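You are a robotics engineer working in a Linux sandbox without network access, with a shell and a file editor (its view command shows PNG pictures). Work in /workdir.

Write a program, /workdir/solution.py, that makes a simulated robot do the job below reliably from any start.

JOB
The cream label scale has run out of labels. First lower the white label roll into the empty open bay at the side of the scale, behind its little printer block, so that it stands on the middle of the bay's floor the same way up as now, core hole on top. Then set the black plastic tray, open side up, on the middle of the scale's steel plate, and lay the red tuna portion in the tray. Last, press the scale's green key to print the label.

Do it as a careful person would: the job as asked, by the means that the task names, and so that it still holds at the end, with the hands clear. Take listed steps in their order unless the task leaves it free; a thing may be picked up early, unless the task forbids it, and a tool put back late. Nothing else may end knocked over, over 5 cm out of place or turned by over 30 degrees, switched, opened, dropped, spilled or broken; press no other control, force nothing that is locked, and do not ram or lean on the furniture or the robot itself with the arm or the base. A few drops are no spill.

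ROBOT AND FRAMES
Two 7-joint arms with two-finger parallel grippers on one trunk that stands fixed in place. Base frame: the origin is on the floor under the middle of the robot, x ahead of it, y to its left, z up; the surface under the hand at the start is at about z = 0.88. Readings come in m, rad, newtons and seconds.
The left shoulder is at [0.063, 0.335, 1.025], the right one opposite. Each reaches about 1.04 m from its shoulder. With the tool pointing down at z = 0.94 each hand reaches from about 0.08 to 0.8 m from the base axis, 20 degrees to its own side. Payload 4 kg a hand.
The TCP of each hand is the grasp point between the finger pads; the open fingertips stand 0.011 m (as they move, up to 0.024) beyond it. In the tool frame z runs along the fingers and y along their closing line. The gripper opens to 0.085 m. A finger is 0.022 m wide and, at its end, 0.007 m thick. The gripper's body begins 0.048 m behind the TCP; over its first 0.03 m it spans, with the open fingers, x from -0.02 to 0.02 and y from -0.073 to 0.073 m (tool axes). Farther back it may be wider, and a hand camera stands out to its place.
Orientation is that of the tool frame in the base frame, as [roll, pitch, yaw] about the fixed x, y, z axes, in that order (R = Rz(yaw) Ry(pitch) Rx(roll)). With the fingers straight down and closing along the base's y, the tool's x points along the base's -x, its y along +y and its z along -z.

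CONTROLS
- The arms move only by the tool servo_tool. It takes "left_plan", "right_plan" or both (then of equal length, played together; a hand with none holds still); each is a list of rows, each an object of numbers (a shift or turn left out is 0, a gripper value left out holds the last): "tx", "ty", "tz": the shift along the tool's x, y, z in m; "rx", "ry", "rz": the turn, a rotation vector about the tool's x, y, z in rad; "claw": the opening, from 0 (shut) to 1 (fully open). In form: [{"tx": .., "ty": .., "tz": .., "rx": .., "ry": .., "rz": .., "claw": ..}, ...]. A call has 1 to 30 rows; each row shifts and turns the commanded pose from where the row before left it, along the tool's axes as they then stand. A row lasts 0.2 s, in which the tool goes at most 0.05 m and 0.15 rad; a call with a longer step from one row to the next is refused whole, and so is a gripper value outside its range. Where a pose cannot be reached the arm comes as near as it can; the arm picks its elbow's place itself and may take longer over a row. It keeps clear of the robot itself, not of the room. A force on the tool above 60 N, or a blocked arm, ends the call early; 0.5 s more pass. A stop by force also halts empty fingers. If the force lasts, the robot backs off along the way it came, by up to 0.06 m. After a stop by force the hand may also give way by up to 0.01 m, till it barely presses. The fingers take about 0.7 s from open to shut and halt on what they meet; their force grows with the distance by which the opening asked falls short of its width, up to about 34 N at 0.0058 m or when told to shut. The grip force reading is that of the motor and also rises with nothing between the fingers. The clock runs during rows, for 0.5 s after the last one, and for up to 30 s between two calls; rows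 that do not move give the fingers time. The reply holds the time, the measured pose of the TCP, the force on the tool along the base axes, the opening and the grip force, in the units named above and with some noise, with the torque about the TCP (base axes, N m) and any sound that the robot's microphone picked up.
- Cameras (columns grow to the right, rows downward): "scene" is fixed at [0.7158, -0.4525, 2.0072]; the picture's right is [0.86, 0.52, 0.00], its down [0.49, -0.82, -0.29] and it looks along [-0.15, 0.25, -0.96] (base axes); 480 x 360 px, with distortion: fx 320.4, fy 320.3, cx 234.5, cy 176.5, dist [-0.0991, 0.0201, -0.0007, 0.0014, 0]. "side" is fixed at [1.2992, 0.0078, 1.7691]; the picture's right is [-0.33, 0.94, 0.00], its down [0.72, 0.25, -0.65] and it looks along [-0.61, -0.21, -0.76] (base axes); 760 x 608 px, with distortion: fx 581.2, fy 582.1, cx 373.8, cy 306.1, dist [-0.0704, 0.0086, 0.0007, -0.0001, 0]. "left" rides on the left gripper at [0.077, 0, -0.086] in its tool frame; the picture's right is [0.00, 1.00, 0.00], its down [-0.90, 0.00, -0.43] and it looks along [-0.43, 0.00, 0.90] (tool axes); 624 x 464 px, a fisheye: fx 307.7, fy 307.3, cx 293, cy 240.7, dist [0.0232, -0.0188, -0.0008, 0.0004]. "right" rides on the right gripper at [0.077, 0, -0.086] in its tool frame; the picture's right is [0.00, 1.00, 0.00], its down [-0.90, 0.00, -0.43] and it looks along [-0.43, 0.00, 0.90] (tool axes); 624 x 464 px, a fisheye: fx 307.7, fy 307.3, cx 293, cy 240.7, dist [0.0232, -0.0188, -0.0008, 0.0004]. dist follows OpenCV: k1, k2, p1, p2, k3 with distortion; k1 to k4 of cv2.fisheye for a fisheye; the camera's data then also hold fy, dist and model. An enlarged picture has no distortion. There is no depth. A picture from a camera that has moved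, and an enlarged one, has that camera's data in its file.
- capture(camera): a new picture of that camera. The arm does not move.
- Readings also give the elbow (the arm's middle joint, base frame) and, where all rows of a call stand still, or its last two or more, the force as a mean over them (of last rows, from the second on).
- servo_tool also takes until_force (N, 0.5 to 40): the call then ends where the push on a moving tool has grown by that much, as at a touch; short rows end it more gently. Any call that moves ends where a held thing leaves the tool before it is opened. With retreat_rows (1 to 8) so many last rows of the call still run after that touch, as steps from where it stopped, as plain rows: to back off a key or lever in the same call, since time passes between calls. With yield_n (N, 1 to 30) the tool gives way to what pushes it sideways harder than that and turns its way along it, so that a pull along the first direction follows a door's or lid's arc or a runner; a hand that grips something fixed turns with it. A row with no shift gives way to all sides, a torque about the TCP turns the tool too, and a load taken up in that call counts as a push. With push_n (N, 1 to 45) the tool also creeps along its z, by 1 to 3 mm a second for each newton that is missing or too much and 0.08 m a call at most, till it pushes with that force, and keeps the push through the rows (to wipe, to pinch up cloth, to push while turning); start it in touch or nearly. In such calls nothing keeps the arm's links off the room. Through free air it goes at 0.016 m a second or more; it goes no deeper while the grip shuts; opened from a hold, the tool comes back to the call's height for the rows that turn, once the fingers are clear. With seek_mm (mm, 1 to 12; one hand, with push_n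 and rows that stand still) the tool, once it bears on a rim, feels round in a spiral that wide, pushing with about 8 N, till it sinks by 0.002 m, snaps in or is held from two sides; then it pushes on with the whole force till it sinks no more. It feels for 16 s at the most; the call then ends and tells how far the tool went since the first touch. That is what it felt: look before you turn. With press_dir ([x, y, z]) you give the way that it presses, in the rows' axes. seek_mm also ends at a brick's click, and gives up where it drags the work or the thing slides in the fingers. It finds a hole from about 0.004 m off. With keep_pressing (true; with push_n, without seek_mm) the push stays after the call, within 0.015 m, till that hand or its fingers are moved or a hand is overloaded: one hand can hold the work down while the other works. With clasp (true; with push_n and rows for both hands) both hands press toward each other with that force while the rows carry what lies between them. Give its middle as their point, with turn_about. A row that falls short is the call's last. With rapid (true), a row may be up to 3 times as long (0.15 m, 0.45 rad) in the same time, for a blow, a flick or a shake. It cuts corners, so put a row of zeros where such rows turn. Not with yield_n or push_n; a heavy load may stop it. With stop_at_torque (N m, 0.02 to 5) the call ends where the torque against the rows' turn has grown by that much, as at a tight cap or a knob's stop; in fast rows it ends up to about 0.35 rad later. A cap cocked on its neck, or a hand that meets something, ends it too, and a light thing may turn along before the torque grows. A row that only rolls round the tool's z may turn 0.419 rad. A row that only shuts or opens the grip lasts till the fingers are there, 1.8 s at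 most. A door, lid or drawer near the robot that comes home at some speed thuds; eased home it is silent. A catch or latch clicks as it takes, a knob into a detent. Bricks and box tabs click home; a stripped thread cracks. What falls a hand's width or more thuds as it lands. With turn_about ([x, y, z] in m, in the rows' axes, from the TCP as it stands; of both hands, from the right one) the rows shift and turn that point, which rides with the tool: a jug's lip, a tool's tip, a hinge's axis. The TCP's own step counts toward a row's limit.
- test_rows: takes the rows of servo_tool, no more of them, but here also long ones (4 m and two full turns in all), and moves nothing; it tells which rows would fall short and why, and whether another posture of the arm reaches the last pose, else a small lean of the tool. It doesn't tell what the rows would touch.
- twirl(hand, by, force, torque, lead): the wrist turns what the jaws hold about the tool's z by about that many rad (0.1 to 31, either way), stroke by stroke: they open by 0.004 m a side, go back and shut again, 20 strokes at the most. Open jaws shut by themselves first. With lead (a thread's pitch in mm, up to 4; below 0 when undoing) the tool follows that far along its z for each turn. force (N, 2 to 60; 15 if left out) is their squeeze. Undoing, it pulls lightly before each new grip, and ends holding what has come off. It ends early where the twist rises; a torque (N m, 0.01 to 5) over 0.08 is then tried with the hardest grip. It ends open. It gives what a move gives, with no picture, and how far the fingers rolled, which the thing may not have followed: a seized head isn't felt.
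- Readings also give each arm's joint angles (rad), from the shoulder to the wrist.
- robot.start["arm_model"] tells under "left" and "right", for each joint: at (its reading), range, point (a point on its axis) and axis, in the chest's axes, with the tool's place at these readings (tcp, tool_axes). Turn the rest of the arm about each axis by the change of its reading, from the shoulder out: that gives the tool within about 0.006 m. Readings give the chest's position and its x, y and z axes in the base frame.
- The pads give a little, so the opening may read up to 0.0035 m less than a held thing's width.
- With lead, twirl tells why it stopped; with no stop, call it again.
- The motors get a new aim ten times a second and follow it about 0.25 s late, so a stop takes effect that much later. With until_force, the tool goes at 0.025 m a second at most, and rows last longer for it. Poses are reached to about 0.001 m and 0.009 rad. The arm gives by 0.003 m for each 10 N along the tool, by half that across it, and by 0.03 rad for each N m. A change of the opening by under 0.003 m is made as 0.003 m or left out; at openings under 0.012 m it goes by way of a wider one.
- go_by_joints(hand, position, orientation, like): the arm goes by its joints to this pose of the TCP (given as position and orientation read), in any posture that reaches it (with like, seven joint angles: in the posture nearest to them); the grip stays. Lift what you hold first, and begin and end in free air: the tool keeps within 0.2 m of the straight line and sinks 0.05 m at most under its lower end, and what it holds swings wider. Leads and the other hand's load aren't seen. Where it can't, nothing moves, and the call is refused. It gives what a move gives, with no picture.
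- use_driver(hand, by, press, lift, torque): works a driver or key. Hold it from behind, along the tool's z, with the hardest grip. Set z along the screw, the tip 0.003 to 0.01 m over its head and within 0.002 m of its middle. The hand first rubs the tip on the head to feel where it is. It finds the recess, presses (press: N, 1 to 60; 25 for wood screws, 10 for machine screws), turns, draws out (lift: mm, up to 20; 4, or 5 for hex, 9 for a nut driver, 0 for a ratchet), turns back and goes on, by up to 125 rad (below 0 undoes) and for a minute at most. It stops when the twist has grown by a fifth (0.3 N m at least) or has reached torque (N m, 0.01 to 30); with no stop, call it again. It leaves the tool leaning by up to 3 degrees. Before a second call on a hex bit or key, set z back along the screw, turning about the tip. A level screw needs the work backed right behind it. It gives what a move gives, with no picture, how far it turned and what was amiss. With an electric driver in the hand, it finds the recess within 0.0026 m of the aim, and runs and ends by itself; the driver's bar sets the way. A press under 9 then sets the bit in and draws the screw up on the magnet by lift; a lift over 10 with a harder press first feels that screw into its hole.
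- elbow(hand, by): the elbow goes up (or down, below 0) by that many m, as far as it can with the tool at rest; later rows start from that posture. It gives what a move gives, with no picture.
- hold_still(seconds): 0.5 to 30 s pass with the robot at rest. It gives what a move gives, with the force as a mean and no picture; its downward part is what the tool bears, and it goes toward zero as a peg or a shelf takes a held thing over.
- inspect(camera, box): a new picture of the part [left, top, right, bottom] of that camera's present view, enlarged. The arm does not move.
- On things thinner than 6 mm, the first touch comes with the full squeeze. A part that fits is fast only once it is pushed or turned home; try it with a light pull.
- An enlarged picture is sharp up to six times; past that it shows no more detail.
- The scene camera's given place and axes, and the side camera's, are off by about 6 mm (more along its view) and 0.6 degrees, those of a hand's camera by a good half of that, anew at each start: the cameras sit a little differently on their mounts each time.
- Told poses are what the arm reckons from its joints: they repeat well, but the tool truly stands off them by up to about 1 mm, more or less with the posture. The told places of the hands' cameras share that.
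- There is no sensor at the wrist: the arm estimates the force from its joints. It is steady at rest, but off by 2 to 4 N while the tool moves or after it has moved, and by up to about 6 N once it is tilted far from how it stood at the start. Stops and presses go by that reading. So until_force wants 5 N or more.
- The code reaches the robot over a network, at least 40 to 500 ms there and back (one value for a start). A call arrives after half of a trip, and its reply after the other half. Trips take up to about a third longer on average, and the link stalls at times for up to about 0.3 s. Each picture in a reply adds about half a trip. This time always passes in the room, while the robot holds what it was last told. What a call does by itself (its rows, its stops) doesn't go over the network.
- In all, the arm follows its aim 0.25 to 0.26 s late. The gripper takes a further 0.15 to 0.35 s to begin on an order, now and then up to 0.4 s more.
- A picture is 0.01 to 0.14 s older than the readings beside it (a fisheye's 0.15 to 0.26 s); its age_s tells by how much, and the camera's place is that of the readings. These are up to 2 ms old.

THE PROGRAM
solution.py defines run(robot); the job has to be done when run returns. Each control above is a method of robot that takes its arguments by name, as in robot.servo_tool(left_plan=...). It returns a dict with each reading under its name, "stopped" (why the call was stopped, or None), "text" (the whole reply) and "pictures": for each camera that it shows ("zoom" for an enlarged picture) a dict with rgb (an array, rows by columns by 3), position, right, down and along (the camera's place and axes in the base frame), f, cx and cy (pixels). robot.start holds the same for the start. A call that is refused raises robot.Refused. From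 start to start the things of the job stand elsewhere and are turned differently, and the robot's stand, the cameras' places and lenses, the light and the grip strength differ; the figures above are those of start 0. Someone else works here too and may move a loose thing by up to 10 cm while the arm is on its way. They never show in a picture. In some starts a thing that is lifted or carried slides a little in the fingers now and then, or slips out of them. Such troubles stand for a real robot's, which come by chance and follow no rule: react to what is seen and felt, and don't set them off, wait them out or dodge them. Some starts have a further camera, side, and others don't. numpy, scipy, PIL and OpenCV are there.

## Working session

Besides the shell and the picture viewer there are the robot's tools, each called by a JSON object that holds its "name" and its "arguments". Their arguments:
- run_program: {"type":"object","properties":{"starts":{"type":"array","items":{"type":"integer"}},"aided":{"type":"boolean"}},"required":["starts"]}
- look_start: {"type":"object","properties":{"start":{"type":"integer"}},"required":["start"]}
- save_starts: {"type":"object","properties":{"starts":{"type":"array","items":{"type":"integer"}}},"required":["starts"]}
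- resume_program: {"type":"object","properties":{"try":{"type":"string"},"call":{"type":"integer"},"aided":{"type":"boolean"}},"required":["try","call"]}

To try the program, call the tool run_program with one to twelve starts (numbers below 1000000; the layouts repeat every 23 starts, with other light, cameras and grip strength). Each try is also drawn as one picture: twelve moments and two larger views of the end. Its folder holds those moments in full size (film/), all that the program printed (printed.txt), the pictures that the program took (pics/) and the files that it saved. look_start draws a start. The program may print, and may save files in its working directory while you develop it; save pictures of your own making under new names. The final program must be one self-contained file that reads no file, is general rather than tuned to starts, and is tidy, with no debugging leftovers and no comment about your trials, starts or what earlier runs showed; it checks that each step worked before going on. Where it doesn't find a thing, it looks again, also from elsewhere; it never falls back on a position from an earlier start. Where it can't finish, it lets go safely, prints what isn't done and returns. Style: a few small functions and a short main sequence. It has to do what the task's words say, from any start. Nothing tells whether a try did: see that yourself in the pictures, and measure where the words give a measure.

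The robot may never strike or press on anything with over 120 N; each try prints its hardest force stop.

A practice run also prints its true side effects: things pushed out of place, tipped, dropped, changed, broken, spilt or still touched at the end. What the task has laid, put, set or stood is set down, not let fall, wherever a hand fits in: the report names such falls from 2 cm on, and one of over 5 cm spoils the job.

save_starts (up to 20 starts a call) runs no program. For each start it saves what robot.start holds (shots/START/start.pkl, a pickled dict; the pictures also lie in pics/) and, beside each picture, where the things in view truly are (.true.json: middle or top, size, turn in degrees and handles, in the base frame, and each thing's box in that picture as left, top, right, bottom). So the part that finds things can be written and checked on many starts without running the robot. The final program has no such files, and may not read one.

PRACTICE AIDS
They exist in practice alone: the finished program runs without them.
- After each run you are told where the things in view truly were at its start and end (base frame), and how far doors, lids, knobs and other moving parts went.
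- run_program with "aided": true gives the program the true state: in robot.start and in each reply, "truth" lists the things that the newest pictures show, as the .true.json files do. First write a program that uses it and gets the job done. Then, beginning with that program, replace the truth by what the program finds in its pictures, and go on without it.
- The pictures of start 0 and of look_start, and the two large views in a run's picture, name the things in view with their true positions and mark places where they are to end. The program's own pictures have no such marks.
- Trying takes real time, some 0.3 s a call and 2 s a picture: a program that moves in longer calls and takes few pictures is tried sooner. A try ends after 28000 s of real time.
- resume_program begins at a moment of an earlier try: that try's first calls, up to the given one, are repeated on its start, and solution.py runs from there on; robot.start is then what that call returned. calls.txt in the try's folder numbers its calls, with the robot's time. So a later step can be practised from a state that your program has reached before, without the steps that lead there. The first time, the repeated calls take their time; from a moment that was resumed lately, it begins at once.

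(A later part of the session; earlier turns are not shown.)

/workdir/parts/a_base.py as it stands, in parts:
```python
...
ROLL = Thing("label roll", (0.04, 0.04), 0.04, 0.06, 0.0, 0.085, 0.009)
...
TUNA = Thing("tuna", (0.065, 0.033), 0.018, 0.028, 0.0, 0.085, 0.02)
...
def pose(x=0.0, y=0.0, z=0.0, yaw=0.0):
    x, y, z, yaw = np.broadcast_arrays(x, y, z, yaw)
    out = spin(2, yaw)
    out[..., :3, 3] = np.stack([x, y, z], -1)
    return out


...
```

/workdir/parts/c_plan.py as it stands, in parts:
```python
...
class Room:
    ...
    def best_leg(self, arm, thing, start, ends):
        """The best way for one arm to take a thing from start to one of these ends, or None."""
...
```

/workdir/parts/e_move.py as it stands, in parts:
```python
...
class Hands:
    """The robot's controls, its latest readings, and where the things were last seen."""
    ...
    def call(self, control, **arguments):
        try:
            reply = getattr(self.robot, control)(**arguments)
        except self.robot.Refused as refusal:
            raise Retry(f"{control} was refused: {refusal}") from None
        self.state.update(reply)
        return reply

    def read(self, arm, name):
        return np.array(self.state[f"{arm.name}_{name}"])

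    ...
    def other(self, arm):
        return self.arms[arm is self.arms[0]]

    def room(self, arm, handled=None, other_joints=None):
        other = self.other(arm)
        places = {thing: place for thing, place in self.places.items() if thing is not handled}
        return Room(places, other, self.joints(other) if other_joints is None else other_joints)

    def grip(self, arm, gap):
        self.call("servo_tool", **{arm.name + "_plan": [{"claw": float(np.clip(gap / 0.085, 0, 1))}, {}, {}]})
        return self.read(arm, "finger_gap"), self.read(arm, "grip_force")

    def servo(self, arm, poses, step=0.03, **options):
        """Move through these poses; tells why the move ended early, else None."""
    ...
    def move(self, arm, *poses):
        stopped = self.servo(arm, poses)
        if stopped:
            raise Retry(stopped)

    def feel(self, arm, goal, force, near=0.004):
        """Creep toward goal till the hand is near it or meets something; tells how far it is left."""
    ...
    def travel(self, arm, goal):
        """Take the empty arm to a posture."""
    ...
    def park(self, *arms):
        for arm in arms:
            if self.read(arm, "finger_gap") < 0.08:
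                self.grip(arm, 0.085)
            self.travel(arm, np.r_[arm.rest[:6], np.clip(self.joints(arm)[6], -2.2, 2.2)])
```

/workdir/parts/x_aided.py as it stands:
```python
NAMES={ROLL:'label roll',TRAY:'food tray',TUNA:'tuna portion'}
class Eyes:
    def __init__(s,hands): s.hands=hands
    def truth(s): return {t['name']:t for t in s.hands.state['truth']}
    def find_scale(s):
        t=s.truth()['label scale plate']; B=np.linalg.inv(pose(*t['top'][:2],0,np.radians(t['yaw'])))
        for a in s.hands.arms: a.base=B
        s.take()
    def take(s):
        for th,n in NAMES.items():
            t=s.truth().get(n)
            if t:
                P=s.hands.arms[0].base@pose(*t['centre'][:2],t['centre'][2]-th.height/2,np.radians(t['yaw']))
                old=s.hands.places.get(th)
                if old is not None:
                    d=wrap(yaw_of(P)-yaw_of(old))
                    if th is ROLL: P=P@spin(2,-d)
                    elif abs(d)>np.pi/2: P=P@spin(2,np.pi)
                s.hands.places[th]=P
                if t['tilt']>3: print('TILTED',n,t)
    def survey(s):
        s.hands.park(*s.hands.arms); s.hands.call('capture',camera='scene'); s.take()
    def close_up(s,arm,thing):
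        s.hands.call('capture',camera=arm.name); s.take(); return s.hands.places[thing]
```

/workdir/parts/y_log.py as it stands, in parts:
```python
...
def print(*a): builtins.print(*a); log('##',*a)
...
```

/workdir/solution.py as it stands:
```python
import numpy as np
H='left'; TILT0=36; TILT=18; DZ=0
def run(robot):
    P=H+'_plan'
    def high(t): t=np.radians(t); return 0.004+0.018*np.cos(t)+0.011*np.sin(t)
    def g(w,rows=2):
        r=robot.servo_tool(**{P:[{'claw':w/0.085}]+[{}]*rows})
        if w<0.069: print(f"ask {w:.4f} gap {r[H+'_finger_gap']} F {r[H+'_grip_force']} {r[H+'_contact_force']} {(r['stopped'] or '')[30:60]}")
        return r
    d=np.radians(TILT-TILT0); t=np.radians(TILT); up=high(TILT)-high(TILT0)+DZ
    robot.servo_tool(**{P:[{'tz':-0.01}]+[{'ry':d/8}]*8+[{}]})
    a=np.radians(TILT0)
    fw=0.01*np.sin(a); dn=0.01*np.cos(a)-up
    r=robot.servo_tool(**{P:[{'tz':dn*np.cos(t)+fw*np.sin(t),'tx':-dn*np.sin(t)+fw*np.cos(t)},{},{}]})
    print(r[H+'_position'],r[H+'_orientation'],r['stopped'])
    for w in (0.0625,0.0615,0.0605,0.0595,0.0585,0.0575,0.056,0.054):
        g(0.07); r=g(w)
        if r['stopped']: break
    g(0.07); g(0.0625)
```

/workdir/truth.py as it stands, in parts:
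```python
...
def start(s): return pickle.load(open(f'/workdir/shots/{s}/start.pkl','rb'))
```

{"name": "resume_program", "arguments": {"try": "008_start9", "call": 69}}

```text
start 9: the program ran to its end; ended at 158 s after 8 calls; force stops 0; side effects: none; picture: runs/010_start9/film.png
truly, at the start (base frame, m): label roll middle [0.367, 0.169, 0.91], turned -53.0 degrees; label roll bay top [0.593, 0.31, 0.892], turned 180.0 degrees; food tray middle [0.446, 0.566, 0.902], turned -25.0 degrees; label scale plate top [0.83, 0.32, 0.985], turned 180.0 degrees; tuna portion middle [0.639, 0.803, 0.894], turned 72.0 degrees; label scale print key middle [0.705, 0.54, 0.946], slid to -0.0 (shut 0.0, open 0.005)
truly, at the end (base frame, m): label roll middle [0.593, 0.306, 0.922], turned 15.0 degrees; label roll bay top [0.593, 0.31, 0.892], turned 180.0 degrees; food tray middle [0.831, 0.321, 1.007], turned 0.0 degrees; label scale plate top [0.83, 0.32, 0.985], turned 180.0 degrees; tuna portion middle [0.64, 0.804, 0.894], turned 71.0 degrees; label scale print key middle [0.705, 0.54, 0.946], slid to -0.0 (shut 0.0, open 0.005); label scale tare key middle [0.775, 0.54, 0.946], slid to -0.0 (shut 0.0, open 0.005); label scale salmon key middle [0.858, 0.565, 0.946], slid to -0.0 (shut 0.0, open 0.005); label scale clam key middle [0.858, 0.515, 0.946], slid to -0.0 (shut 0.0, open 0.005); label scale octopus key middle [0.914, 0.565, 0.946], slid to -0.0 (shut 0.0, open 0.005); label scale bass key middle [0.914, 0.515, 0.946], slid to -0.0 (shut 0.0, open 0.005); label scale sole key middle [0.97, 0.565, 0.946], slid to -0.0 (shut 0.0, open 0.005); label scale prawn key middle [0.97, 0.515, 0.946], slid to -0.0 (shut 0.0, open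 0.005)
truly, parts that move: label scale print key slides from 0 (shut) to 5 (open) mm: -0 at the start, -0 to -0 on the way, -0 at the end; label scale tare key slides from 0 (shut) to 5 (open) mm: -0 at the start, -0 to -0 on the way, -0 at the end; label scale salmon key slides from 0 (shut) to 5 (open) mm: -0 at the start, -0 to -0 on the way, -0 at the end; label scale clam key slides from 0 (shut) to 5 (open) mm: -0 at the start, -0 to -0 on the way, -0 at the end; label scale octopus key slides from 0 (shut) to 5 (open) mm: -0 at the start, -0 to -0 on the way, -0 at the end; label scale bass key slides from 0 (shut) to 5 (open) mm: -0 at the start, -0 to -0 on the way, -0 at the end; label scale sole key slides from 0 (shut) to 5 (open) mm: -0 at the start, -0 to -0 on the way, -0 at the end; label scale prawn key slides from 0 (shut) to 5 (open) mm: -0 at the start, -0 to -0 on the way, -0 at the end
[0.6376, 0.799, 0.9045] [-3.142, -0.314, 1.26] None
ask 0.0625 gap 0.0632 F 3.1 [-1.1, -0.5, 0.3] 
ask 0.0615 gap 0.0619 F 0.1 [-1.6, -1.0, -0.8] the held thing left the tool; 
ask 0.0625 gap 0.0629 F 0.1 [-1.6, -1.0, -0.8]
```

```bash
cd /workdir; cat > exp_tuna2.py <<'EOF'

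def run(robot):
    hands=Hands(robot); eyes=Eyes(hands); eyes.find_scale(); eyes.survey()
    P=hands.places[TUNA]
    leg=max((hands.room(a,TUNA,hands.other(a).rest).best_leg(a,TUNA,P,P[None]) for a in hands.arms),key=worth); arm=leg.arm
    hands.travel(arm,leg.joints); P=eyes.close_up(arm,TUNA); T=P@leg.pick
    hands.move(arm,T@pose(z=-0.06)); hands.feel(arm,T,7)
    out=[]
    for w in (0.0635,0.0625,0.0615,0.0605,0.0595,0.058,0.056,0.054,0.052):
        g,f=hands.grip(arm,w); st=hands.state['stopped']; out.append(f"{w*1000:.1f}:{g*1000:.1f}/{f}{'!' if st else ''}")
        hands.grip(arm,0.07)
        if st and w<0.063: break
    g,f=hands.grip(arm,0.0625); out.append(f"again 62.5:{g*1000:.1f}/{f}")
    hands.grip(arm,0.085); hands.move(arm,T@pose(z=-0.06)); g,f=hands.grip(arm,0)
    print(arm.name,'tilt',round(np.degrees(np.arccos(-T[2,2]))),'max',f,' '.join(out))
EOF
cd parts; cat a_base.py b_arm.py c_plan.py e_move.py x_aided.py ../exp_tuna2.py > ../solution.py
```

```text
(no output)
```

{"name": "run_program", "arguments": {"starts": [9,32,1,3,26,5], "aided": true}}

```text
start 9: the program ran to its end; ended at 36 s after 18 calls; force stops 0; side effects: none; picture: runs/011_start9/film.png
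truly, at the start (base frame, m): label roll middle [0.367, 0.169, 0.91], turned -53.0 degrees; label roll bay top [0.593, 0.31, 0.892], turned 180.0 degrees; food tray middle [0.446, 0.566, 0.902], turned -25.0 degrees; label scale plate top [0.83, 0.32, 0.985], turned 180.0 degrees; tuna portion middle [0.639, 0.803, 0.894], turned 72.0 degrees; label scale print key middle [0.705, 0.54, 0.946], slid to -0.0 (shut 0.0, open 0.005)
truly, at the end (base frame, m): label roll middle [0.367, 0.169, 0.91], turned -53.0 degrees; label roll bay top [0.593, 0.31, 0.892], turned 180.0 degrees; food tray middle [0.446, 0.566, 0.902], turned -25.0 degrees; label scale plate top [0.83, 0.32, 0.985], turned 180.0 degrees; tuna portion middle [0.64, 0.804, 0.894], turned 71.0 degrees; label scale print key middle [0.705, 0.54, 0.946], slid to -0.0 (shut 0.0, open 0.005); label scale tare key middle [0.775, 0.54, 0.946], slid to -0.0 (shut 0.0, open 0.005); label scale salmon key middle [0.858, 0.565, 0.946], slid to -0.0 (shut 0.0, open 0.005); label scale clam key middle [0.858, 0.515, 0.946], slid to -0.0 (shut 0.0, open 0.005); label scale octopus key middle [0.914, 0.565, 0.946], slid to -0.0 (shut 0.0, open 0.005); label scale bass key middle [0.914, 0.515, 0.946], slid to -0.0 (shut 0.0, open 0.005); label scale sole key middle [0.97, 0.565, 0.946], slid to -0.0 (shut 0.0, open 0.005); label scale prawn key middle [0.97, 0.515, 0.946], slid to -0.0 (shut 0.0, open 0.005)
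truly, parts that move: label scale print key slides from 0 (shut) to 5 (open) mm: -0 at the start, -0 to -0 on the way, -0 at the end; label scale tare key slides from 0 (shut) to 5 (open) mm: -0 at the start, -0 to -0 on the way, -0 at the end; label scale salmon key slides from 0 (shut) to 5 (open) mm: -0 at the start, -0 to -0 on the way, -0 at the end; label scale clam key slides from 0 (shut) to 5 (open) mm: -0 at the start, -0 to -0 on the way, -0 at the end; label scale octopus key slides from 0 (shut) to 5 (open) mm: -0 at the start, -0 to -0 on the way, -0 at the end; label scale bass key slides from 0 (shut) to 5 (open) mm: -0 at the start, -0 to -0 on the way, -0 at the end; label scale sole key slides from 0 (shut) to 5 (open) mm: -0 at the start, -0 to -0 on the way, -0 at the end; label scale prawn key slides from 0 (shut) to 5 (open) mm: -0 at the start, -0 to -0 on the way, -0 at the end
left tilt 27 max 32.1 63.5:64.0/2.4 62.5:62.4/0.1! again 62.5:62.4/0.0

start 32: the program ran to its end; ended at 67 s after 34 calls; force stops 0; side effects: portion tuna broken; picture: runs/011_start32/film.png
truly, at the start (base frame, m): label roll middle [0.367, 0.169, 0.91], turned -53.0 degrees; label roll bay top [0.593, 0.31, 0.892], turned 180.0 degrees; food tray middle [0.446, 0.566, 0.902], turned -25.0 degrees; label scale plate top [0.83, 0.32, 0.985], turned 180.0 degrees; tuna portion middle [0.639, 0.803, 0.894], turned 72.0 degrees; label scale print key middle [0.705, 0.54, 0.946], slid to -0.0 (shut 0.0, open 0.005)
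truly, at the end (base frame, m): label roll middle [0.367, 0.169, 0.91], turned -53.0 degrees; label roll bay top [0.593, 0.31, 0.892], turned 180.0 degrees; food tray middle [0.446, 0.566, 0.902], turned -25.0 degrees; label scale plate top [0.83, 0.32, 0.985], turned 180.0 degrees; tuna portion middle [0.641, 0.806, 0.894], turned 70.0 degrees; label scale print key middle [0.705, 0.54, 0.946], slid to -0.0 (shut 0.0, open 0.005); label scale tare key middle [0.775, 0.54, 0.946], slid to -0.0 (shut 0.0, open 0.005); label scale salmon key middle [0.858, 0.565, 0.946], slid to -0.0 (shut 0.0, open 0.005); label scale clam key middle [0.858, 0.515, 0.946], slid to -0.0 (shut 0.0, open 0.005); label scale octopus key middle [0.914, 0.565, 0.946], slid to -0.0 (shut 0.0, open 0.005); label scale bass key middle [0.914, 0.515, 0.946], slid to -0.0 (shut 0.0, open 0.005); label scale sole key middle [0.97, 0.565, 0.946], slid to -0.0 (shut 0.0, open 0.005); label scale prawn key middle [0.97, 0.515, 0.946], slid to -0.0 (shut 0.0, open 0.005)
truly, parts that move: label scale print key slides from 0 (shut) to 5 (open) mm: -0 at the start, -0 to -0 on the way, -0 at the end; label scale tare key slides from 0 (shut) to 5 (open) mm: -0 at the start, -0 to -0 on the way, -0 at the end; label scale salmon key slides from 0 (shut) to 5 (open) mm: -0 at the start, -0 to -0 on the way, -0 at the end; label scale clam key slides from 0 (shut) to 5 (open) mm: -0 at the start, -0 to -0 on the way, -0 at the end; label scale octopus key slides from 0 (shut) to 5 (open) mm: -0 at the start, -0 to -0 on the way, -0 at the end; label scale bass key slides from 0 (shut) to 5 (open) mm: -0 at the start, -0 to -0 on the way, -0 at the end; label scale sole key slides from 0 (shut) to 5 (open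) mm: -0 at the start, -0 to -0 on the way, -0 at the end; label scale prawn key slides from 0 (shut) to 5 (open) mm: -0 at the start, -0 to -0 on the way, -0 at the end
left tilt 27 max 30.2 63.5:64.0/1.7 62.5:63.7/2.2 61.5:62.9/3.1 60.5:62.1/5.3 59.5:61.6/6.1 58.0:60.8/11.1 56.0:59.7/11.7 54.0:56.7/13.3 52.0:54.8/15.0 again 62.5:62.4/0.1

start 1: the program ran to its end; ended at 70 s after 37 calls; force stops 0; side effects: none; picture: runs/011_start1/film.png
truly, at the start (base frame, m): label roll middle [0.329, -0.107, 0.91], turned -61.0 degrees; label roll bay top [0.603, -0.165, 0.892], turned 135.0 degrees; food tray middle [0.655, 0.137, 0.902], turned 161.0 degrees; label scale plate top [0.778, -0.325, 0.985], turned 135.0 degrees; tuna portion middle [0.814, 0.322, 0.894], turned -144.0 degrees; label scale print key middle [0.845, -0.081, 0.946], slid to -0.0 (shut 0.0, open 0.005)
truly, at the end (base frame, m): label roll middle [0.329, -0.107, 0.91], turned -61.0 degrees; label roll bay top [0.603, -0.165, 0.892], turned 135.0 degrees; food tray middle [0.655, 0.137, 0.902], turned 161.0 degrees; label scale plate top [0.778, -0.325, 0.985], turned 135.0 degrees; tuna portion middle [0.816, 0.323, 0.894], turned -145.0 degrees; label scale print key middle [0.845, -0.081, 0.946], slid to -0.0 (shut 0.0, open 0.005); label scale tare key middle [0.895, -0.13, 0.946], slid to -0.0 (shut 0.0, open 0.005)
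truly, parts that move: label scale print key slides from 0 (shut) to 5 (open) mm: -0 at the start, -0 to -0 on the way, -0 at the end; label scale tare key slides from 0 (shut) to 5 (open) mm: -0 at the start, -0 to -0 on the way, -0 at the end
left tilt 27 max 22.4 63.5:64.0/1.7 62.5:63.6/1.7 61.5:62.8/3.5 60.5:62.4/4.4 59.5:62.0/5.8 58.0:61.2/9.0 56.0:60.4/11.2 54.0:59.2/14.1 52.0:57.6/16.6 again 62.5:63.3/0.1

start 3: the program ran to its end; ended at 40 s after 20 calls; force stops 0; side effects: none; picture: runs/011_start3/film.png
truly, at the start (base frame, m): label roll middle [0.431, 0.42, 0.91], turned -161.0 degrees; label roll bay top [0.593, 0.26, 0.892], turned 180.0 degrees; food tray middle [0.544, 0.738, 0.902], turned -49.0 degrees; label scale plate top [0.83, 0.27, 0.985], turned 180.0 degrees; tuna portion middle [0.288, 0.838, 0.894], turned -100.0 degrees; label scale print key middle [0.705, 0.49, 0.946], slid to -0.0 (shut 0.0, open 0.005)
truly, at the end (base frame, m): label roll middle [0.431, 0.42, 0.91], turned -161.0 degrees; label roll bay top [0.593, 0.26, 0.892], turned 180.0 degrees; food tray middle [0.544, 0.738, 0.902], turned -49.0 degrees; label scale plate top [0.83, 0.27, 0.985], turned 180.0 degrees; tuna portion middle [0.287, 0.838, 0.894], turned -100.0 degrees; label scale print key middle [0.705, 0.49, 0.946], slid to -0.0 (shut 0.0, open 0.005)
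truly, parts that move: label scale print key slides from 0 (shut) to 5 (open) mm: -0 at the start, -0 to -0 on the way, -0 at the end
left tilt 0 max 30.3 63.5:64.0/2.2 62.5:69.2/2.4! again 62.5:63.2/0.3

start 26: the program ran to its end; ended at 72 s after 36 calls; force stops 0; side effects: none; picture: runs/011_start26/film.png
truly, at the start (base frame, m): label roll middle [0.431, 0.42, 0.91], turned -161.0 degrees; label roll bay top [0.593, 0.26, 0.892], turned 180.0 degrees; food tray middle [0.544, 0.738, 0.902], turned -49.0 degrees; label scale plate top [0.83, 0.27, 0.985], turned 180.0 degrees; tuna portion middle [0.288, 0.838, 0.894], turned -100.0 degrees; label scale print key middle [0.705, 0.49, 0.946], slid to -0.0 (shut 0.0, open 0.005)
truly, at the end (base frame, m): label roll middle [0.431, 0.42, 0.91], turned -161.0 degrees; label roll bay top [0.593, 0.26, 0.892], turned 180.0 degrees; food tray middle [0.544, 0.738, 0.902], turned -49.0 degrees; label scale plate top [0.83, 0.27, 0.985], turned 180.0 degrees; tuna portion middle [0.288, 0.838, 0.894], turned -101.0 degrees; label scale print key middle [0.705, 0.49, 0.946], slid to -0.0 (shut 0.0, open 0.005)
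truly, parts that move: label scale print key slides from 0 (shut) to 5 (open) mm: -0 at the start, -0 to -0 on the way, -0 at the end
left tilt 0 max 35.2 63.5:64.1/2.4 62.5:63.6/2.7 61.5:62.9/4.4 60.5:62.4/6.4 59.5:61.9/6.8 58.0:61.2/11.6 56.0:60.5/16.5 54.0:58.3/18.4 52.0:56.9/19.4 again 62.5:62.4/0.0

start 5: the program ran to its end; ended at 64 s after 35 calls; force stops 0; side effects: none; picture: runs/011_start5/film.png
truly, at the start (base frame, m): label roll middle [0.332, 0.285, 0.91], turned -88.0 degrees; label roll bay top [0.643, 0.31, 0.892], turned 180.0 degrees; food tray middle [0.401, 0.603, 0.902], turned 78.0 degrees; label scale plate top [0.88, 0.32, 0.985], turned 180.0 degrees; tuna portion middle [0.568, 0.802, 0.894], turned -7.0 degrees; label scale print key middle [0.755, 0.54, 0.946], slid to -0.0 (shut 0.0, open 0.005)
truly, at the end (base frame, m): label roll middle [0.332, 0.285, 0.91], turned -88.0 degrees; label roll bay top [0.643, 0.31, 0.892], turned 180.0 degrees; food tray middle [0.401, 0.603, 0.902], turned 78.0 degrees; label scale plate top [0.88, 0.32, 0.985], turned 180.0 degrees; tuna portion middle [0.57, 0.801, 0.894], turned -9.0 degrees; label scale print key middle [0.755, 0.54, 0.946], slid to -0.0 (shut 0.0, open 0.005); label scale tare key middle [0.825, 0.54, 0.946], slid to -0.0 (shut 0.0, open 0.005); label scale salmon key middle [0.908, 0.565, 0.946], slid to -0.0 (shut 0.0, open 0.005)
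truly, parts that move: label scale print key slides from 0 (shut) to 5 (open) mm: -0 at the start, -0 to -0 on the way, -0 at the end; label scale tare key slides from 0 (shut) to 5 (open) mm: -0 at the start, -0 to -0 on the way, -0 at the end; label scale salmon key slides from 0 (shut) to 5 (open) mm: -0 at the start, -0 to -0 on the way, -0 at the end; label scale clam key slides from 0 (shut) to 5 (open) mm: -0 at the start, -0 to -0 on the way, -0 at the end
left tilt 15 max 28.2 63.5:64.0/1.9 62.5:63.6/2.1 61.5:62.8/4.0 60.5:62.4/5.2 59.5:62.0/6.2 58.0:61.2/9.4 56.0:60.5/14.0 54.0:59.7/17.5 52.0:58.1/18.9 again 62.5:62.8/1.1
```

```bash
cd /workdir
cat > exp_tuna3.py <<'EOF'

def run(robot):
    hands=Hands(robot); eyes=Eyes(hands); eyes.find_scale(); eyes.survey()
    P=hands.places[TUNA]
    leg=max((hands.room(a,TUNA,hands.other(a).rest).best_leg(a,TUNA,P,P[None]) for a in hands.arms),key=worth); arm=leg.arm
    hands.travel(arm,leg.joints)
    def st():
        s=hands.state['stopped']
        return f"{hands.read(arm,'finger_gap')*1000:.1f}/{hands.read(arm,'grip_force')}{'!' if s and 'left the' in s else ''}"
    def tr():
        hands.call('capture',camera=arm.name); t=eyes.truth()['tuna portion']; return f"z{t['centre'][2]} tilt{t['tilt']}"
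    for w in ASKS:
        P=eyes.close_up(arm,TUNA); T=P@leg.pick
        hands.move(arm,T@pose(z=-0.06)); hands.feel(arm,T,7)
        hands.grip(arm,w); out=[f"ask {w*1000:.1f}",st()]
        U=pose(z=0.025)@T
        for G in (U,pose(x=-0.03)@U,U):
            hands.servo(arm,[G]); out.append(st())
        out.append(tr())
        hands.servo(arm,[T],0.005,until_force=6); out.append(st())
        hands.grip(arm,0.085); hands.move(arm,T@pose(z=-0.06))
        print(arm.name,'tilt',round(np.degrees(np.arccos(-T[2,2]))),' '.join(out))
ASKS=(0.0625,0.0625,0.0615,0.0615)
EOF
cd parts; cat a_base.py b_arm.py c_plan.py e_move.py x_aided.py ../exp_tuna3.py > ../solution.py
```

```text
(no output)
```

{"name": "run_program", "arguments": {"starts": [9,3,1,32], "aided": true}}

```text
start 9: the program ran to its end; ended at 81 s after 51 calls; force stops 0; side effects: none; picture: runs/012_start9/film.png
truly, at the start (base frame, m): label roll middle [0.367, 0.169, 0.91], turned -53.0 degrees; label roll bay top [0.593, 0.31, 0.892], turned 180.0 degrees; food tray middle [0.446, 0.566, 0.902], turned -25.0 degrees; label scale plate top [0.83, 0.32, 0.985], turned 180.0 degrees; tuna portion middle [0.639, 0.803, 0.894], turned 72.0 degrees; label scale print key middle [0.705, 0.54, 0.946], slid to -0.0 (shut 0.0, open 0.005)
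truly, at the end (base frame, m): label roll middle [0.367, 0.169, 0.91], turned -53.0 degrees; label roll bay top [0.593, 0.31, 0.892], turned 180.0 degrees; food tray middle [0.446, 0.566, 0.902], turned -25.0 degrees; label scale plate top [0.83, 0.32, 0.985], turned 180.0 degrees; tuna portion middle [0.643, 0.802, 0.894], turned 68.0 degrees; label scale print key middle [0.705, 0.54, 0.946], slid to -0.0 (shut 0.0, open 0.005); label scale tare key middle [0.775, 0.54, 0.946], slid to -0.0 (shut 0.0, open 0.005); label scale salmon key middle [0.858, 0.565, 0.946], slid to -0.0 (shut 0.0, open 0.005); label scale clam key middle [0.858, 0.515, 0.946], slid to -0.0 (shut 0.0, open 0.005); label scale octopus key middle [0.914, 0.565, 0.946], slid to -0.0 (shut 0.0, open 0.005); label scale bass key middle [0.914, 0.515, 0.946], slid to -0.0 (shut 0.0, open 0.005); label scale sole key middle [0.97, 0.565, 0.946], slid to -0.0 (shut 0.0, open 0.005); label scale prawn key middle [0.97, 0.515, 0.946], slid to -0.0 (shut 0.0, open 0.005)
truly, parts that move: label scale print key slides from 0 (shut) to 5 (open) mm: -0 at the start, -0 to -0 on the way, -0 at the end; label scale tare key slides from 0 (shut) to 5 (open) mm: -0 at the start, -0 to -0 on the way, -0 at the end; label scale salmon key slides from 0 (shut) to 5 (open) mm: -0 at the start, -0 to -0 on the way, -0 at the end; label scale clam key slides from 0 (shut) to 5 (open) mm: -0 at the start, -0 to -0 on the way, -0 at the end; label scale octopus key slides from 0 (shut) to 5 (open) mm: -0 at the start, -0 to -0 on the way, -0 at the end; label scale bass key slides from 0 (shut) to 5 (open) mm: -0 at the start, -0 to -0 on the way, -0 at the end; label scale sole key slides from 0 (shut) to 5 (open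) mm: -0 at the start, -0 to -0 on the way, -0 at the end; label scale prawn key slides from 0 (shut) to 5 (open) mm: -0 at the start, -0 to -0 on the way, -0 at the end
left tilt 27 ask 62.5 63.2/2.4 62.9/2.0! 63.2/2.6 63.2/2.0 z0.915 tilt22 63.2/2.8
left tilt 27 ask 62.5 62.9/4.1 62.9/4.1 62.9/3.7 62.9/3.6 z0.919 tilt0 62.9/4.4
left tilt 27 ask 61.5 62.9/4.8 62.9/4.0 62.9/3.8 62.9/3.8 z0.919 tilt0 62.9/4.7
left tilt 27 ask 61.5 62.9/4.1 62.4/3.6 62.4/3.6 62.4/3.8 z0.919 tilt0 62.4/4.3

start 3: the program ran to its end; ended at 84 s after 53 calls; force stops 0; side effects: none; picture: runs/012_start3/film.png
truly, at the start (base frame, m): label roll middle [0.431, 0.42, 0.91], turned -161.0 degrees; label roll bay top [0.593, 0.26, 0.892], turned 180.0 degrees; food tray middle [0.544, 0.738, 0.902], turned -49.0 degrees; label scale plate top [0.83, 0.27, 0.985], turned 180.0 degrees; tuna portion middle [0.288, 0.838, 0.894], turned -100.0 degrees; label scale print key middle [0.705, 0.49, 0.946], slid to -0.0 (shut 0.0, open 0.005)
truly, at the end (base frame, m): label roll middle [0.431, 0.42, 0.91], turned -161.0 degrees; label roll bay top [0.593, 0.26, 0.892], turned 180.0 degrees; food tray middle [0.544, 0.738, 0.902], turned -49.0 degrees; label scale plate top [0.83, 0.27, 0.985], turned 180.0 degrees; tuna portion middle [0.284, 0.841, 0.894], turned -103.0 degrees; label scale print key middle [0.705, 0.49, 0.946], slid to -0.0 (shut 0.0, open 0.005)
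truly, parts that move: label scale print key slides from 0 (shut) to 5 (open) mm: -0 at the start, -0 to -0 on the way, -0 at the end
left tilt 0 ask 62.5 63.7/3.4 63.2/3.0 63.2/2.5 63.2/2.7 z0.915 tilt23 63.2/3.5
left tilt 0 ask 62.5 62.9/0.1! 62.9/0.0 62.9/0.1 62.9/0.1 z0.894 tilt0 63.2/0.7
left tilt 0 ask 61.5 61.1/4.6 61.1/4.1 61.1/3.5 61.1/4.6 z0.918 tilt1 61.1/4.5
left tilt 0 ask 61.5 61.9/2.3 61.9/2.6 61.9/1.0 61.1/0.0! z0.894 tilt0 61.1/0.1

start 1: the program ran to its end; ended at 87 s after 56 calls; force stops 0; side effects: none; picture: runs/012_start1/film.png
truly, at the start (base frame, m): label roll middle [0.329, -0.107, 0.91], turned -61.0 degrees; label roll bay top [0.603, -0.165, 0.892], turned 135.0 degrees; food tray middle [0.655, 0.137, 0.902], turned 161.0 degrees; label scale plate top [0.778, -0.325, 0.985], turned 135.0 degrees; tuna portion middle [0.814, 0.322, 0.894], turned -144.0 degrees; label scale print key middle [0.845, -0.081, 0.946], slid to -0.0 (shut 0.0, open 0.005)
truly, at the end (base frame, m): label roll middle [0.329, -0.107, 0.91], turned -61.0 degrees; label roll bay top [0.603, -0.165, 0.892], turned 135.0 degrees; food tray middle [0.655, 0.137, 0.902], turned 161.0 degrees; label scale plate top [0.778, -0.325, 0.985], turned 135.0 degrees; tuna portion middle [0.817, 0.325, 0.894], turned -154.0 degrees; label scale print key middle [0.845, -0.081, 0.946], slid to -0.0 (shut 0.0, open 0.005)
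truly, parts that move: label scale print key slides from 0 (shut) to 5 (open) mm: -0 at the start, -0 to -0 on the way, -0 at the end; label scale tare key slides from 0 (shut) to 5 (open) mm: -0 at the start, -0 to -0 on the way, -0 at the end
left tilt 27 ask 62.5 63.3/2.6 62.4/0.1 62.4/0.0! 62.4/0.1 z0.894 tilt0 62.8/1.8
left tilt 27 ask 62.5 63.6/3.4 62.4/0.1! 62.4/0.0 62.4/0.1 z0.894 tilt0 62.4/0.0
left tilt 27 ask 61.5 62.8/4.1 62.4/3.1 62.4/3.6 62.4/3.4 z0.917 tilt3 62.4/4.1
left tilt 27 ask 61.5 62.8/4.2 62.8/3.1 62.8/3.2 62.8/3.8 z0.919 tilt0 62.8/3.6

start 32: the program ran to its end; ended at 87 s after 53 calls; force stops 0; side effects: none; picture: runs/012_start32/film.png
truly, at the start (base frame, m): label roll middle [0.367, 0.169, 0.91], turned -53.0 degrees; label roll bay top [0.593, 0.31, 0.892], turned 180.0 degrees; food tray middle [0.446, 0.566, 0.902], turned -25.0 degrees; label scale plate top [0.83, 0.32, 0.985], turned 180.0 degrees; tuna portion middle [0.639, 0.803, 0.894], turned 72.0 degrees; label scale print key middle [0.705, 0.54, 0.946], slid to -0.0 (shut 0.0, open 0.005)
truly, at the end (base frame, m): label roll middle [0.367, 0.169, 0.91], turned -53.0 degrees; label roll bay top [0.593, 0.31, 0.892], turned 180.0 degrees; food tray middle [0.446, 0.566, 0.902], turned -25.0 degrees; label scale plate top [0.83, 0.32, 0.985], turned 180.0 degrees; tuna portion middle [0.643, 0.804, 0.894], turned 65.0 degrees; label scale print key middle [0.705, 0.54, 0.946], slid to -0.0 (shut 0.0, open 0.005); label scale tare key middle [0.775, 0.54, 0.946], slid to -0.0 (shut 0.0, open 0.005); label scale salmon key middle [0.858, 0.565, 0.946], slid to -0.0 (shut 0.0, open 0.005); label scale clam key middle [0.858, 0.515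, 0.946], slid to -0.0 (shut 0.0, open 0.005); label scale octopus key middle [0.914, 0.565, 0.946], slid to -0.0 (shut 0.0, open 0.005); label scale bass key middle [0.914, 0.515, 0.946], slid to -0.0 (shut 0.0, open 0.005); label scale sole key middle [0.97, 0.565, 0.946], slid to -0.0 (shut 0.0, open 0.005); label scale prawn key middle [0.97, 0.515, 0.946], slid to -0.0 (shut 0.0, open 0.005)
truly, parts that move: label scale print key slides from 0 (shut) to 5 (open) mm: -0 at the start, -0 to -0 on the way, -0 at the end; label scale tare key slides from 0 (shut) to 5 (open) mm: -0 at the start, -0 to -0 on the way, -0 at the end; label scale salmon key slides from 0 (shut) to 5 (open) mm: -0 at the start, -0 to -0 on the way, -0 at the end; label scale clam key slides from 0 (shut) to 5 (open) mm: -0 at the start, -0 to -0 on the way, -0 at the end; label scale octopus key slides from 0 (shut) to 5 (open) mm: -0 at the start, -0 to -0 on the way, -0 at the end; label scale bass key slides from 0 (shut) to 5 (open) mm: -0 at the start, -0 to -0 on the way, -0 at the end; label scale sole key slides from 0 (shut) to 5 (open) mm: -0 at the start, -0 to -0 on the way, -0 at the end; label scale prawn key slides from 0 (shut) to 5 (open) mm: -0 at the start, -0 to -0 on the way, -0 at the end
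left tilt 27 ask 62.5 63.2/2.9 62.9/2.4 62.9/2.2 62.9/1.8 z0.914 tilt22 62.4/0.6!
left tilt 27 ask 62.5 63.2/2.6 62.9/2.3 63.2/2.0 62.9/2.2 z0.915 tilt22 63.2/2.6!
left tilt 27 ask 61.5 62.9/3.4 62.4/2.9 62.9/2.6 62.9/2.5 z0.916 tilt21 62.9/2.9
left tilt 27 ask 61.5 62.4/4.3 62.4/3.5 62.4/3.3 62.4/3.0 z0.918 tilt3 62.4/3.6
```

```bash
cd /workdir; tail -24 runs/009_start9/calls.txt | head -12; cat > solution.py <<'EOF'
def run(robot):
    r=robot.start; print(r['text'][:1500])
    robot.servo_tool(left_plan=[{'claw':1},{},{}])
    robot.servo_tool(left_plan=[{'tz':-0.03},{'tz':-0.03},{}])
EOF
```

```text
69 143.0 s servo_tool
70 144.7 s servo_tool
71 146.2 s servo_tool
72 149.0 s hold_still
73 150.7 s servo_tool
74 152.7 s servo_tool
75 155.4 s hold_still
76 157.1 s servo_tool
77 159.6 s servo_tool
78 162.3 s hold_still
79 164.1 s servo_tool
80 165.8 s servo_tool
```

{"name": "resume_program", "arguments": {"try": "009_start9", "call": 77}}

```text
start 9: the program ran to its end; ended at 163 s after 2 calls; force stops 0; side effects: portion tuna broken; picture: runs/013_start9/film.png
truly, at the start (base frame, m): label roll middle [0.367, 0.169, 0.91], turned -53.0 degrees; label roll bay top [0.593, 0.31, 0.892], turned 180.0 degrees; food tray middle [0.446, 0.566, 0.902], turned -25.0 degrees; label scale plate top [0.83, 0.32, 0.985], turned 180.0 degrees; tuna portion middle [0.639, 0.803, 0.894], turned 72.0 degrees; label scale print key middle [0.705, 0.54, 0.946], slid to -0.0 (shut 0.0, open 0.005)
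truly, at the end (base frame, m): label roll middle [0.593, 0.306, 0.922], turned 15.0 degrees; label roll bay top [0.593, 0.31, 0.892], turned 180.0 degrees; food tray middle [0.831, 0.321, 1.007], turned 0.0 degrees; label scale plate top [0.83, 0.32, 0.985], turned 180.0 degrees; tuna portion middle [0.641, 0.805, 0.894], turned 71.0 degrees; label scale print key middle [0.705, 0.54, 0.946], slid to -0.0 (shut 0.0, open 0.005); label scale tare key middle [0.775, 0.54, 0.946], slid to -0.0 (shut 0.0, open 0.005); label scale salmon key middle [0.858, 0.565, 0.946], slid to -0.0 (shut 0.0, open 0.005); label scale clam key middle [0.858, 0.515, 0.946], slid to -0.0 (shut 0.0, open 0.005); label scale octopus key middle [0.914, 0.565, 0.946], slid to -0.0 (shut 0.0, open 0.005); label scale bass key middle [0.914, 0.515, 0.946], slid to -0.0 (shut 0.0, open 0.005); label scale sole key middle [0.97, 0.565, 0.946], slid to -0.0 (shut 0.0, open 0.005); label scale prawn key middle [0.97, 0.515, 0.946], slid to -0.0 (shut 0.0, open 0.005)
truly, parts that move: label scale print key slides from 0 (shut) to 5 (open) mm: -0 at the start, -0 to -0 on the way, -0 at the end; label scale tare key slides from 0 (shut) to 5 (open) mm: -0 at the start, -0 to -0 on the way, -0 at the end; label scale salmon key slides from 0 (shut) to 5 (open) mm: -0 at the start, -0 to -0 on the way, -0 at the end; label scale clam key slides from 0 (shut) to 5 (open) mm: -0 at the start, -0 to -0 on the way, -0 at the end; label scale octopus key slides from 0 (shut) to 5 (open) mm: -0 at the start, -0 to -0 on the way, -0 at the end; label scale bass key slides from 0 (shut) to 5 (open) mm: -0 at the start, -0 to -0 on the way, -0 at the end; label scale sole key slides from 0 (shut) to 5 (open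) mm: -0 at the start, -0 to -0 on the way, -0 at the end; label scale prawn key slides from 0 (shut) to 5 (open) mm: -0 at the start, -0 to -0 on the way, -0 at the end
time: 159.6
left_position: [0.6379, 0.799, 0.9044]
left_orientation: [-3.14, -0.625, 1.259]
left_contact_force: [-0.9, -0.8, -0.6]
left_mean force: [-1.58, -0.92, 0.77]
left_torque: [-0.03, -0.16, -0.06]
left_finger_gap: 0.0608
left_grip_force: 0.1
left_joint angles: [-0.908, 1.063, -0.953, 1.152, 1.477, 1.159, -1.456]
left_elbow: [0.278, 0.6231, 1.234]
right_position: [0.2435, -0.5585, 1.2041]
right_orientation: [-3.066, 0.057, -3.096]
right_contact_force: [0.3, -0.5, 0.0]
right_mean force: [0.29, -0.52, -0.01]
right_torque: [-0.06, 0.12, 0.15]
right_finger_gap: 0.0853
right_grip_force: 0.1
right_joint angles: [-0.883, -0.103, 0.016, 1.452, -0.002, 1.696, -2.199]
right_elbow: [0.0282, -0.3001, 1.4427]
left joints allow a turn about the tool's z of: [4.363, -1.571]
chest position: [0.0001, -0.0, 1.0247]
chest axes: [[1.0, 0.0, 0.0], [0.0, 1.0, 0.0], [0.0, 0.0, 1.0]]
stopped in row 3 (left hand): the held thing left the tool; the commanded pose is now the measured one
```

```bash
cd /workdir; cat > exp_tuna4.py <<'EOF'
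import numpy as np
H='left'
def run(robot):
    P=H+'_plan'; w=0.0647; out=[]
    def go(rows): return robot.servo_tool(**{P:rows})
    c=lambda x:{'claw':x/0.085}
    for k in range(32):
        v='ABCD'[k%4]; a=w-0.003
        go([c(w+0.009),{},{}]); t0=go([{}])['time']
        r=go({'A':[c(a),{},{}],'B':[c(a)],'C':[c(a+0.008),c(a+0.004),c(a),{}],'D':[dict(c(a),tz=-0.0002),{'tz':0.0002},{},{},{}]}[v])
        r2=robot.hold_still(seconds=0.5)
        ev=r2[H+'_grip_force']<1.8
        print(f"{v} ask {a*1000:.1f} dt {r['time']-t0:.1f}: {r[H+'_finger_gap']*1000:.1f}/{r[H+'_grip_force']}{'!' if r['stopped'] else ''} then {r2[H+'_finger_gap']*1000:.1f}/{r2[H+'_grip_force']}")
        if ev: w=a+0.0005
EOF
cp exp_tuna4.py solution.py
```

```text
(no output)
```

{"name": "resume_program", "arguments": {"try": "008_start9", "call": 69}}

```text
start 9: the program ran to its end; ended at 338 s after 128 calls; force stops 0; side effects: portion tuna broken; portion tuna is still touched; picture: runs/014_start9/film.png
truly, at the start (base frame, m): label roll middle [0.367, 0.169, 0.91], turned -53.0 degrees; label roll bay top [0.593, 0.31, 0.892], turned 180.0 degrees; food tray middle [0.446, 0.566, 0.902], turned -25.0 degrees; label scale plate top [0.83, 0.32, 0.985], turned 180.0 degrees; tuna portion middle [0.639, 0.803, 0.894], turned 72.0 degrees; label scale print key middle [0.705, 0.54, 0.946], slid to -0.0 (shut 0.0, open 0.005)
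truly, at the end (base frame, m): label roll middle [0.593, 0.306, 0.922], turned 15.0 degrees; label roll bay top [0.593, 0.31, 0.892], turned 180.0 degrees; food tray middle [0.831, 0.321, 1.007], turned 0.0 degrees; label scale plate top [0.83, 0.32, 0.985], turned 180.0 degrees; tuna portion middle [0.643, 0.81, 0.894], turned 70.0 degrees; label scale print key middle [0.705, 0.54, 0.946], slid to -0.0 (shut 0.0, open 0.005); label scale tare key middle [0.775, 0.54, 0.946], slid to -0.0 (shut 0.0, open 0.005); label scale salmon key middle [0.858, 0.565, 0.946], slid to -0.0 (shut 0.0, open 0.005); label scale clam key middle [0.858, 0.515, 0.946], slid to -0.0 (shut 0.0, open 0.005); label scale octopus key middle [0.914, 0.565, 0.946], slid to -0.0 (shut 0.0, open 0.005); label scale bass key middle [0.914, 0.515, 0.946], slid to -0.0 (shut 0.0, open 0.005); label scale sole key middle [0.97, 0.565, 0.946], slid to -0.0 (shut 0.0, open 0.005); label scale prawn key middle [0.97, 0.515, 0.946], slid to -0.0 (shut 0.0, open 0.005)
truly, parts that move: label scale print key slides from 0 (shut) to 5 (open) mm: -0 at the start, -0 to -0 on the way, -0 at the end; label scale tare key slides from 0 (shut) to 5 (open) mm: -0 at the start, -0 to -0 on the way, -0 at the end; label scale salmon key slides from 0 (shut) to 5 (open) mm: -0 at the start, -0 to -0 on the way, -0 at the end; label scale clam key slides from 0 (shut) to 5 (open) mm: -0 at the start, -0 to -0 on the way, -0 at the end; label scale octopus key slides from 0 (shut) to 5 (open) mm: -0 at the start, -0 to -0 on the way, -0 at the end; label scale bass key slides from 0 (shut) to 5 (open) mm: -0 at the start, -0 to -0 on the way, -0 at the end; label scale sole key slides from 0 (shut) to 5 (open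) mm: -0 at the start, -0 to -0 on the way, -0 at the end; label scale prawn key slides from 0 (shut) to 5 (open) mm: -0 at the start, -0 to -0 on the way, -0 at the end
A ask 61.7 dt 1.9: 62.4/5.4 then 62.4/5.1
B ask 61.7 dt 1.6: 61.9/5.3 then 61.9/5.6
C ask 61.7 dt 2.3: 61.9/0.1! then 61.9/0.1
D ask 59.2 dt 2.1: 59.5/0.0! then 59.5/0.1
A ask 56.7 dt 1.8: 57.7/3.3 then 57.7/3.7
B ask 56.7 dt 2.0: 56.7/0.0! then 56.7/1.0
C ask 54.2 dt 1.7: 55.1/2.9 then 55.1/3.8
D ask 54.2 dt 2.3: 54.3/5.1 then 54.3/4.9
A ask 54.2 dt 1.8: 55.1/3.2 then 55.1/3.7
B ask 54.2 dt 1.4: 55.1/3.4 then 55.1/3.5
C ask 54.2 dt 1.9: 54.9/4.0 then 54.9/4.2
D ask 54.2 dt 2.3: 54.9/4.3 then 54.9/4.9
A ask 54.2 dt 2.1: 54.9/0.1! then 54.9/0.1
B ask 51.7 dt 2.4: 53.3/0.1! then 53.3/0.1
C ask 49.2 dt 1.7: 47.6/32.8 then 49.9/1.4
D ask 46.7 dt 2.4: 49.1/0.0! then 46.8/3.3
A ask 46.7 dt 1.9: 46.0/4.5 then 46.3/5.4
B ask 46.7 dt 1.3: 46.0/5.0 then 46.3/5.2
C ask 46.7 dt 3.0: 46.3/4.9! then 46.3/3.4
D ask 46.7 dt 2.2: 47.3/0.2! then 47.3/1.6
A ask 44.2 dt 2.5: 46.0/6.8! then 52.8/0.0
B ask 41.7 dt 2.1: 44.5/13.3 then 44.5/14.2
C ask 41.7 dt 2.8: 44.5/15.3 then 44.5/15.1
D ask 41.7 dt 2.8: 44.5/13.2 then 44.5/13.1
A ask 41.7 dt 2.8: 44.5/15.5 then 44.5/15.1
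B ask 41.7 dt 2.0: 44.5/14.4 then 44.5/14.5
C ask 41.7 dt 2.8: 44.5/16.4 then 44.5/15.6
D ask 41.7 dt 2.2: 43.9/15.6 then 43.9/15.6
A ask 41.7 dt 2.3: 44.5/14.1 then 44.5/13.6
B ask 41.7 dt 2.3: 44.5/14.7 then 44.5/15.2
C ask 41.7 dt 2.9: 44.5/16.0 then 44.5/15.9
D ask 41.7 dt 2.1: 44.5/13.8 then 44.5/13.9
```

```bash
cd /workdir; cat > solution.py <<'EOF'
import numpy as np
H='left'
def run(robot):
    P=H+'_plan'; w=0.0647; out=[]
    def go(rows): return robot.servo_tool(**{P:rows})
    c=lambda x:{'claw':x/0.085}
    for k in range(20):
        a=w-0.0068
        t0=go([c(0.085 if k%2==0 else w+0.008),{},{}])['time']
        r=go([c(a),{},{}])
        r2=robot.hold_still(seconds=0.5)
        ev=r2[H+'_grip_force']<1.8
        print(f"ask {a*1000:.1f} dt {r['time']-t0:.1f}: {r[H+'_finger_gap']*1000:.1f}/{r[H+'_grip_force']}{'!' if r['stopped'] else ''} then {r2[H+'_finger_gap']*1000:.1f}/{r2[H+'_grip_force']}")
        if ev: w=a+0.0005
        if w<0.048: break
    go([c(0.085),{},{}])
EOF
```

```text
(no output)
```

{"name": "resume_program", "arguments": {"try": "008_start9", "call": 69}}

```text
start 9: the program ran to its end; ended at 254 s after 61 calls; force stops 0; side effects: portion tuna broken; picture: runs/015_start9/film.png
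truly, at the start (base frame, m): label roll middle [0.367, 0.169, 0.91], turned -53.0 degrees; label roll bay top [0.593, 0.31, 0.892], turned 180.0 degrees; food tray middle [0.446, 0.566, 0.902], turned -25.0 degrees; label scale plate top [0.83, 0.32, 0.985], turned 180.0 degrees; tuna portion middle [0.639, 0.803, 0.894], turned 72.0 degrees; label scale print key middle [0.705, 0.54, 0.946], slid to -0.0 (shut 0.0, open 0.005)
truly, at the end (base frame, m): label roll middle [0.593, 0.306, 0.922], turned 15.0 degrees; label roll bay top [0.593, 0.31, 0.892], turned 180.0 degrees; food tray middle [0.831, 0.321, 1.007], turned 0.0 degrees; label scale plate top [0.83, 0.32, 0.985], turned 180.0 degrees; tuna portion middle [0.642, 0.81, 0.894], turned 70.0 degrees; label scale print key middle [0.705, 0.54, 0.946], slid to -0.0 (shut 0.0, open 0.005); label scale tare key middle [0.775, 0.54, 0.946], slid to -0.0 (shut 0.0, open 0.005); label scale salmon key middle [0.858, 0.565, 0.946], slid to -0.0 (shut 0.0, open 0.005); label scale clam key middle [0.858, 0.515, 0.946], slid to -0.0 (shut 0.0, open 0.005); label scale octopus key middle [0.914, 0.565, 0.946], slid to -0.0 (shut 0.0, open 0.005); label scale bass key middle [0.914, 0.515, 0.946], slid to -0.0 (shut 0.0, open 0.005); label scale sole key middle [0.97, 0.565, 0.946], slid to -0.0 (shut 0.0, open 0.005); label scale prawn key middle [0.97, 0.515, 0.946], slid to -0.0 (shut 0.0, open 0.005)
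truly, parts that move: label scale print key slides from 0 (shut) to 5 (open) mm: -0 at the start, -0 to -0 on the way, -0 at the end; label scale tare key slides from 0 (shut) to 5 (open) mm: -0 at the start, -0 to -0 on the way, -0 at the end; label scale salmon key slides from 0 (shut) to 5 (open) mm: -0 at the start, -0 to -0 on the way, -0 at the end; label scale clam key slides from 0 (shut) to 5 (open) mm: -0 at the start, -0 to -0 on the way, -0 at the end; label scale octopus key slides from 0 (shut) to 5 (open) mm: -0 at the start, -0 to -0 on the way, -0 at the end; label scale bass key slides from 0 (shut) to 5 (open) mm: -0 at the start, -0 to -0 on the way, -0 at the end; label scale sole key slides from 0 (shut) to 5 (open) mm: -0 at the start, -0 to -0 on the way, -0 at the end; label scale prawn key slides from 0 (shut) to 5 (open) mm: -0 at the start, -0 to -0 on the way, -0 at the end
ask 57.9 dt 2.6: 58.0/1.3! then 58.5/1.5
ask 51.6 dt 2.7: 54.3/14.0 then 54.3/14.7
ask 51.6 dt 2.6: 54.1/11.4 then 54.1/11.7
ask 51.6 dt 2.2: 54.1/11.5 then 54.1/11.5
ask 51.6 dt 2.6: 54.1/11.6 then 54.1/11.7
ask 51.6 dt 2.4: 54.1/11.9 then 54.1/11.4
ask 51.6 dt 2.5: 54.1/11.8 then 54.1/11.5
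ask 51.6 dt 2.2: 54.1/11.1 then 54.1/11.1
ask 51.6 dt 2.4: 54.1/12.2 then 54.1/11.6
ask 51.6 dt 2.3: 54.1/11.0 then 54.1/11.2
ask 51.6 dt 2.4: 54.1/11.9 then 54.1/12.0
ask 51.6 dt 2.5: 54.1/13.0 then 54.1/13.1
ask 51.6 dt 2.4: 54.1/11.7 then 54.1/12.6
ask 51.6 dt 2.3: 54.1/12.5 then 54.1/11.8
ask 51.6 dt 2.5: 54.1/11.6 then 54.1/12.0
ask 51.6 dt 2.2: 54.1/11.5 then 54.1/12.0
ask 51.6 dt 2.4: 54.1/11.7 then 54.1/12.3
ask 51.6 dt 2.4: 54.1/11.7 then 54.1/11.4
ask 51.6 dt 2.4: 54.1/12.2 then 54.1/11.7
ask 51.6 dt 2.4: 54.1/13.5 then 54.1/12.7
```

```bash
cd /workdir; cat > exp_jaw.py <<'EOF'

def run(robot):
    hands=Hands(robot); eyes=Eyes(hands); eyes.find_scale(); eyes.survey()
    for thing in (ROLL,TUNA):
        P=hands.places[thing]
        leg=max((hands.room(a,thing,hands.other(a).rest).best_leg(a,thing,P,P[None]) for a in hands.arms),key=worth); arm=leg.arm
        hands.travel(arm,leg.joints); P=eyes.close_up(arm,thing); T=P@leg.pick
        hands.move(arm,T@pose(z=-0.06)); hands.feel(arm,T,7)
        def st():
            s=hands.state['stopped']
            return f"{hands.read(arm,'finger_gap')*1000:.1f}/{hands.read(arm,'grip_force')}{'!' if s else ''}"
        def close(a,k):
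            rows=[{'claw':a/0.085,'tx':0.0001}]+[{'tx':0.0001*(-1)**(j+1)} for j in range(k)]
            t0=hands.state['time']; hands.call('servo_tool',**{arm.name+'_plan':rows}); o=f"{a*1000:.1f} k{k} {hands.state['time']-t0:.1f}s {st()}"
            hands.call('hold_still',seconds=1.0); return o+' > '+st()
        if thing is ROLL:
            for a in (0.0795,0.079,0.0785,0.078,0.077,0.076):
                print('roll',close(a,3)); hands.grip(arm,0.085)
        else:
            w=0.0647
            for k in (0,1,2,3,4)*3:
                a=w-0.004; print('tuna',close(a,k))
                if hands.read(arm,'grip_force')<1.8: w=a+0.0005
                hands.grip(arm,w+0.01)
                if w<0.047: break
        hands.grip(arm,0.085); hands.move(arm,T@pose(z=-0.1)); hands.park(arm)
EOF
cd parts; cat a_base.py b_arm.py c_plan.py e_move.py x_aided.py ../exp_jaw.py > ../solution.py
```

```text
(no output)
```

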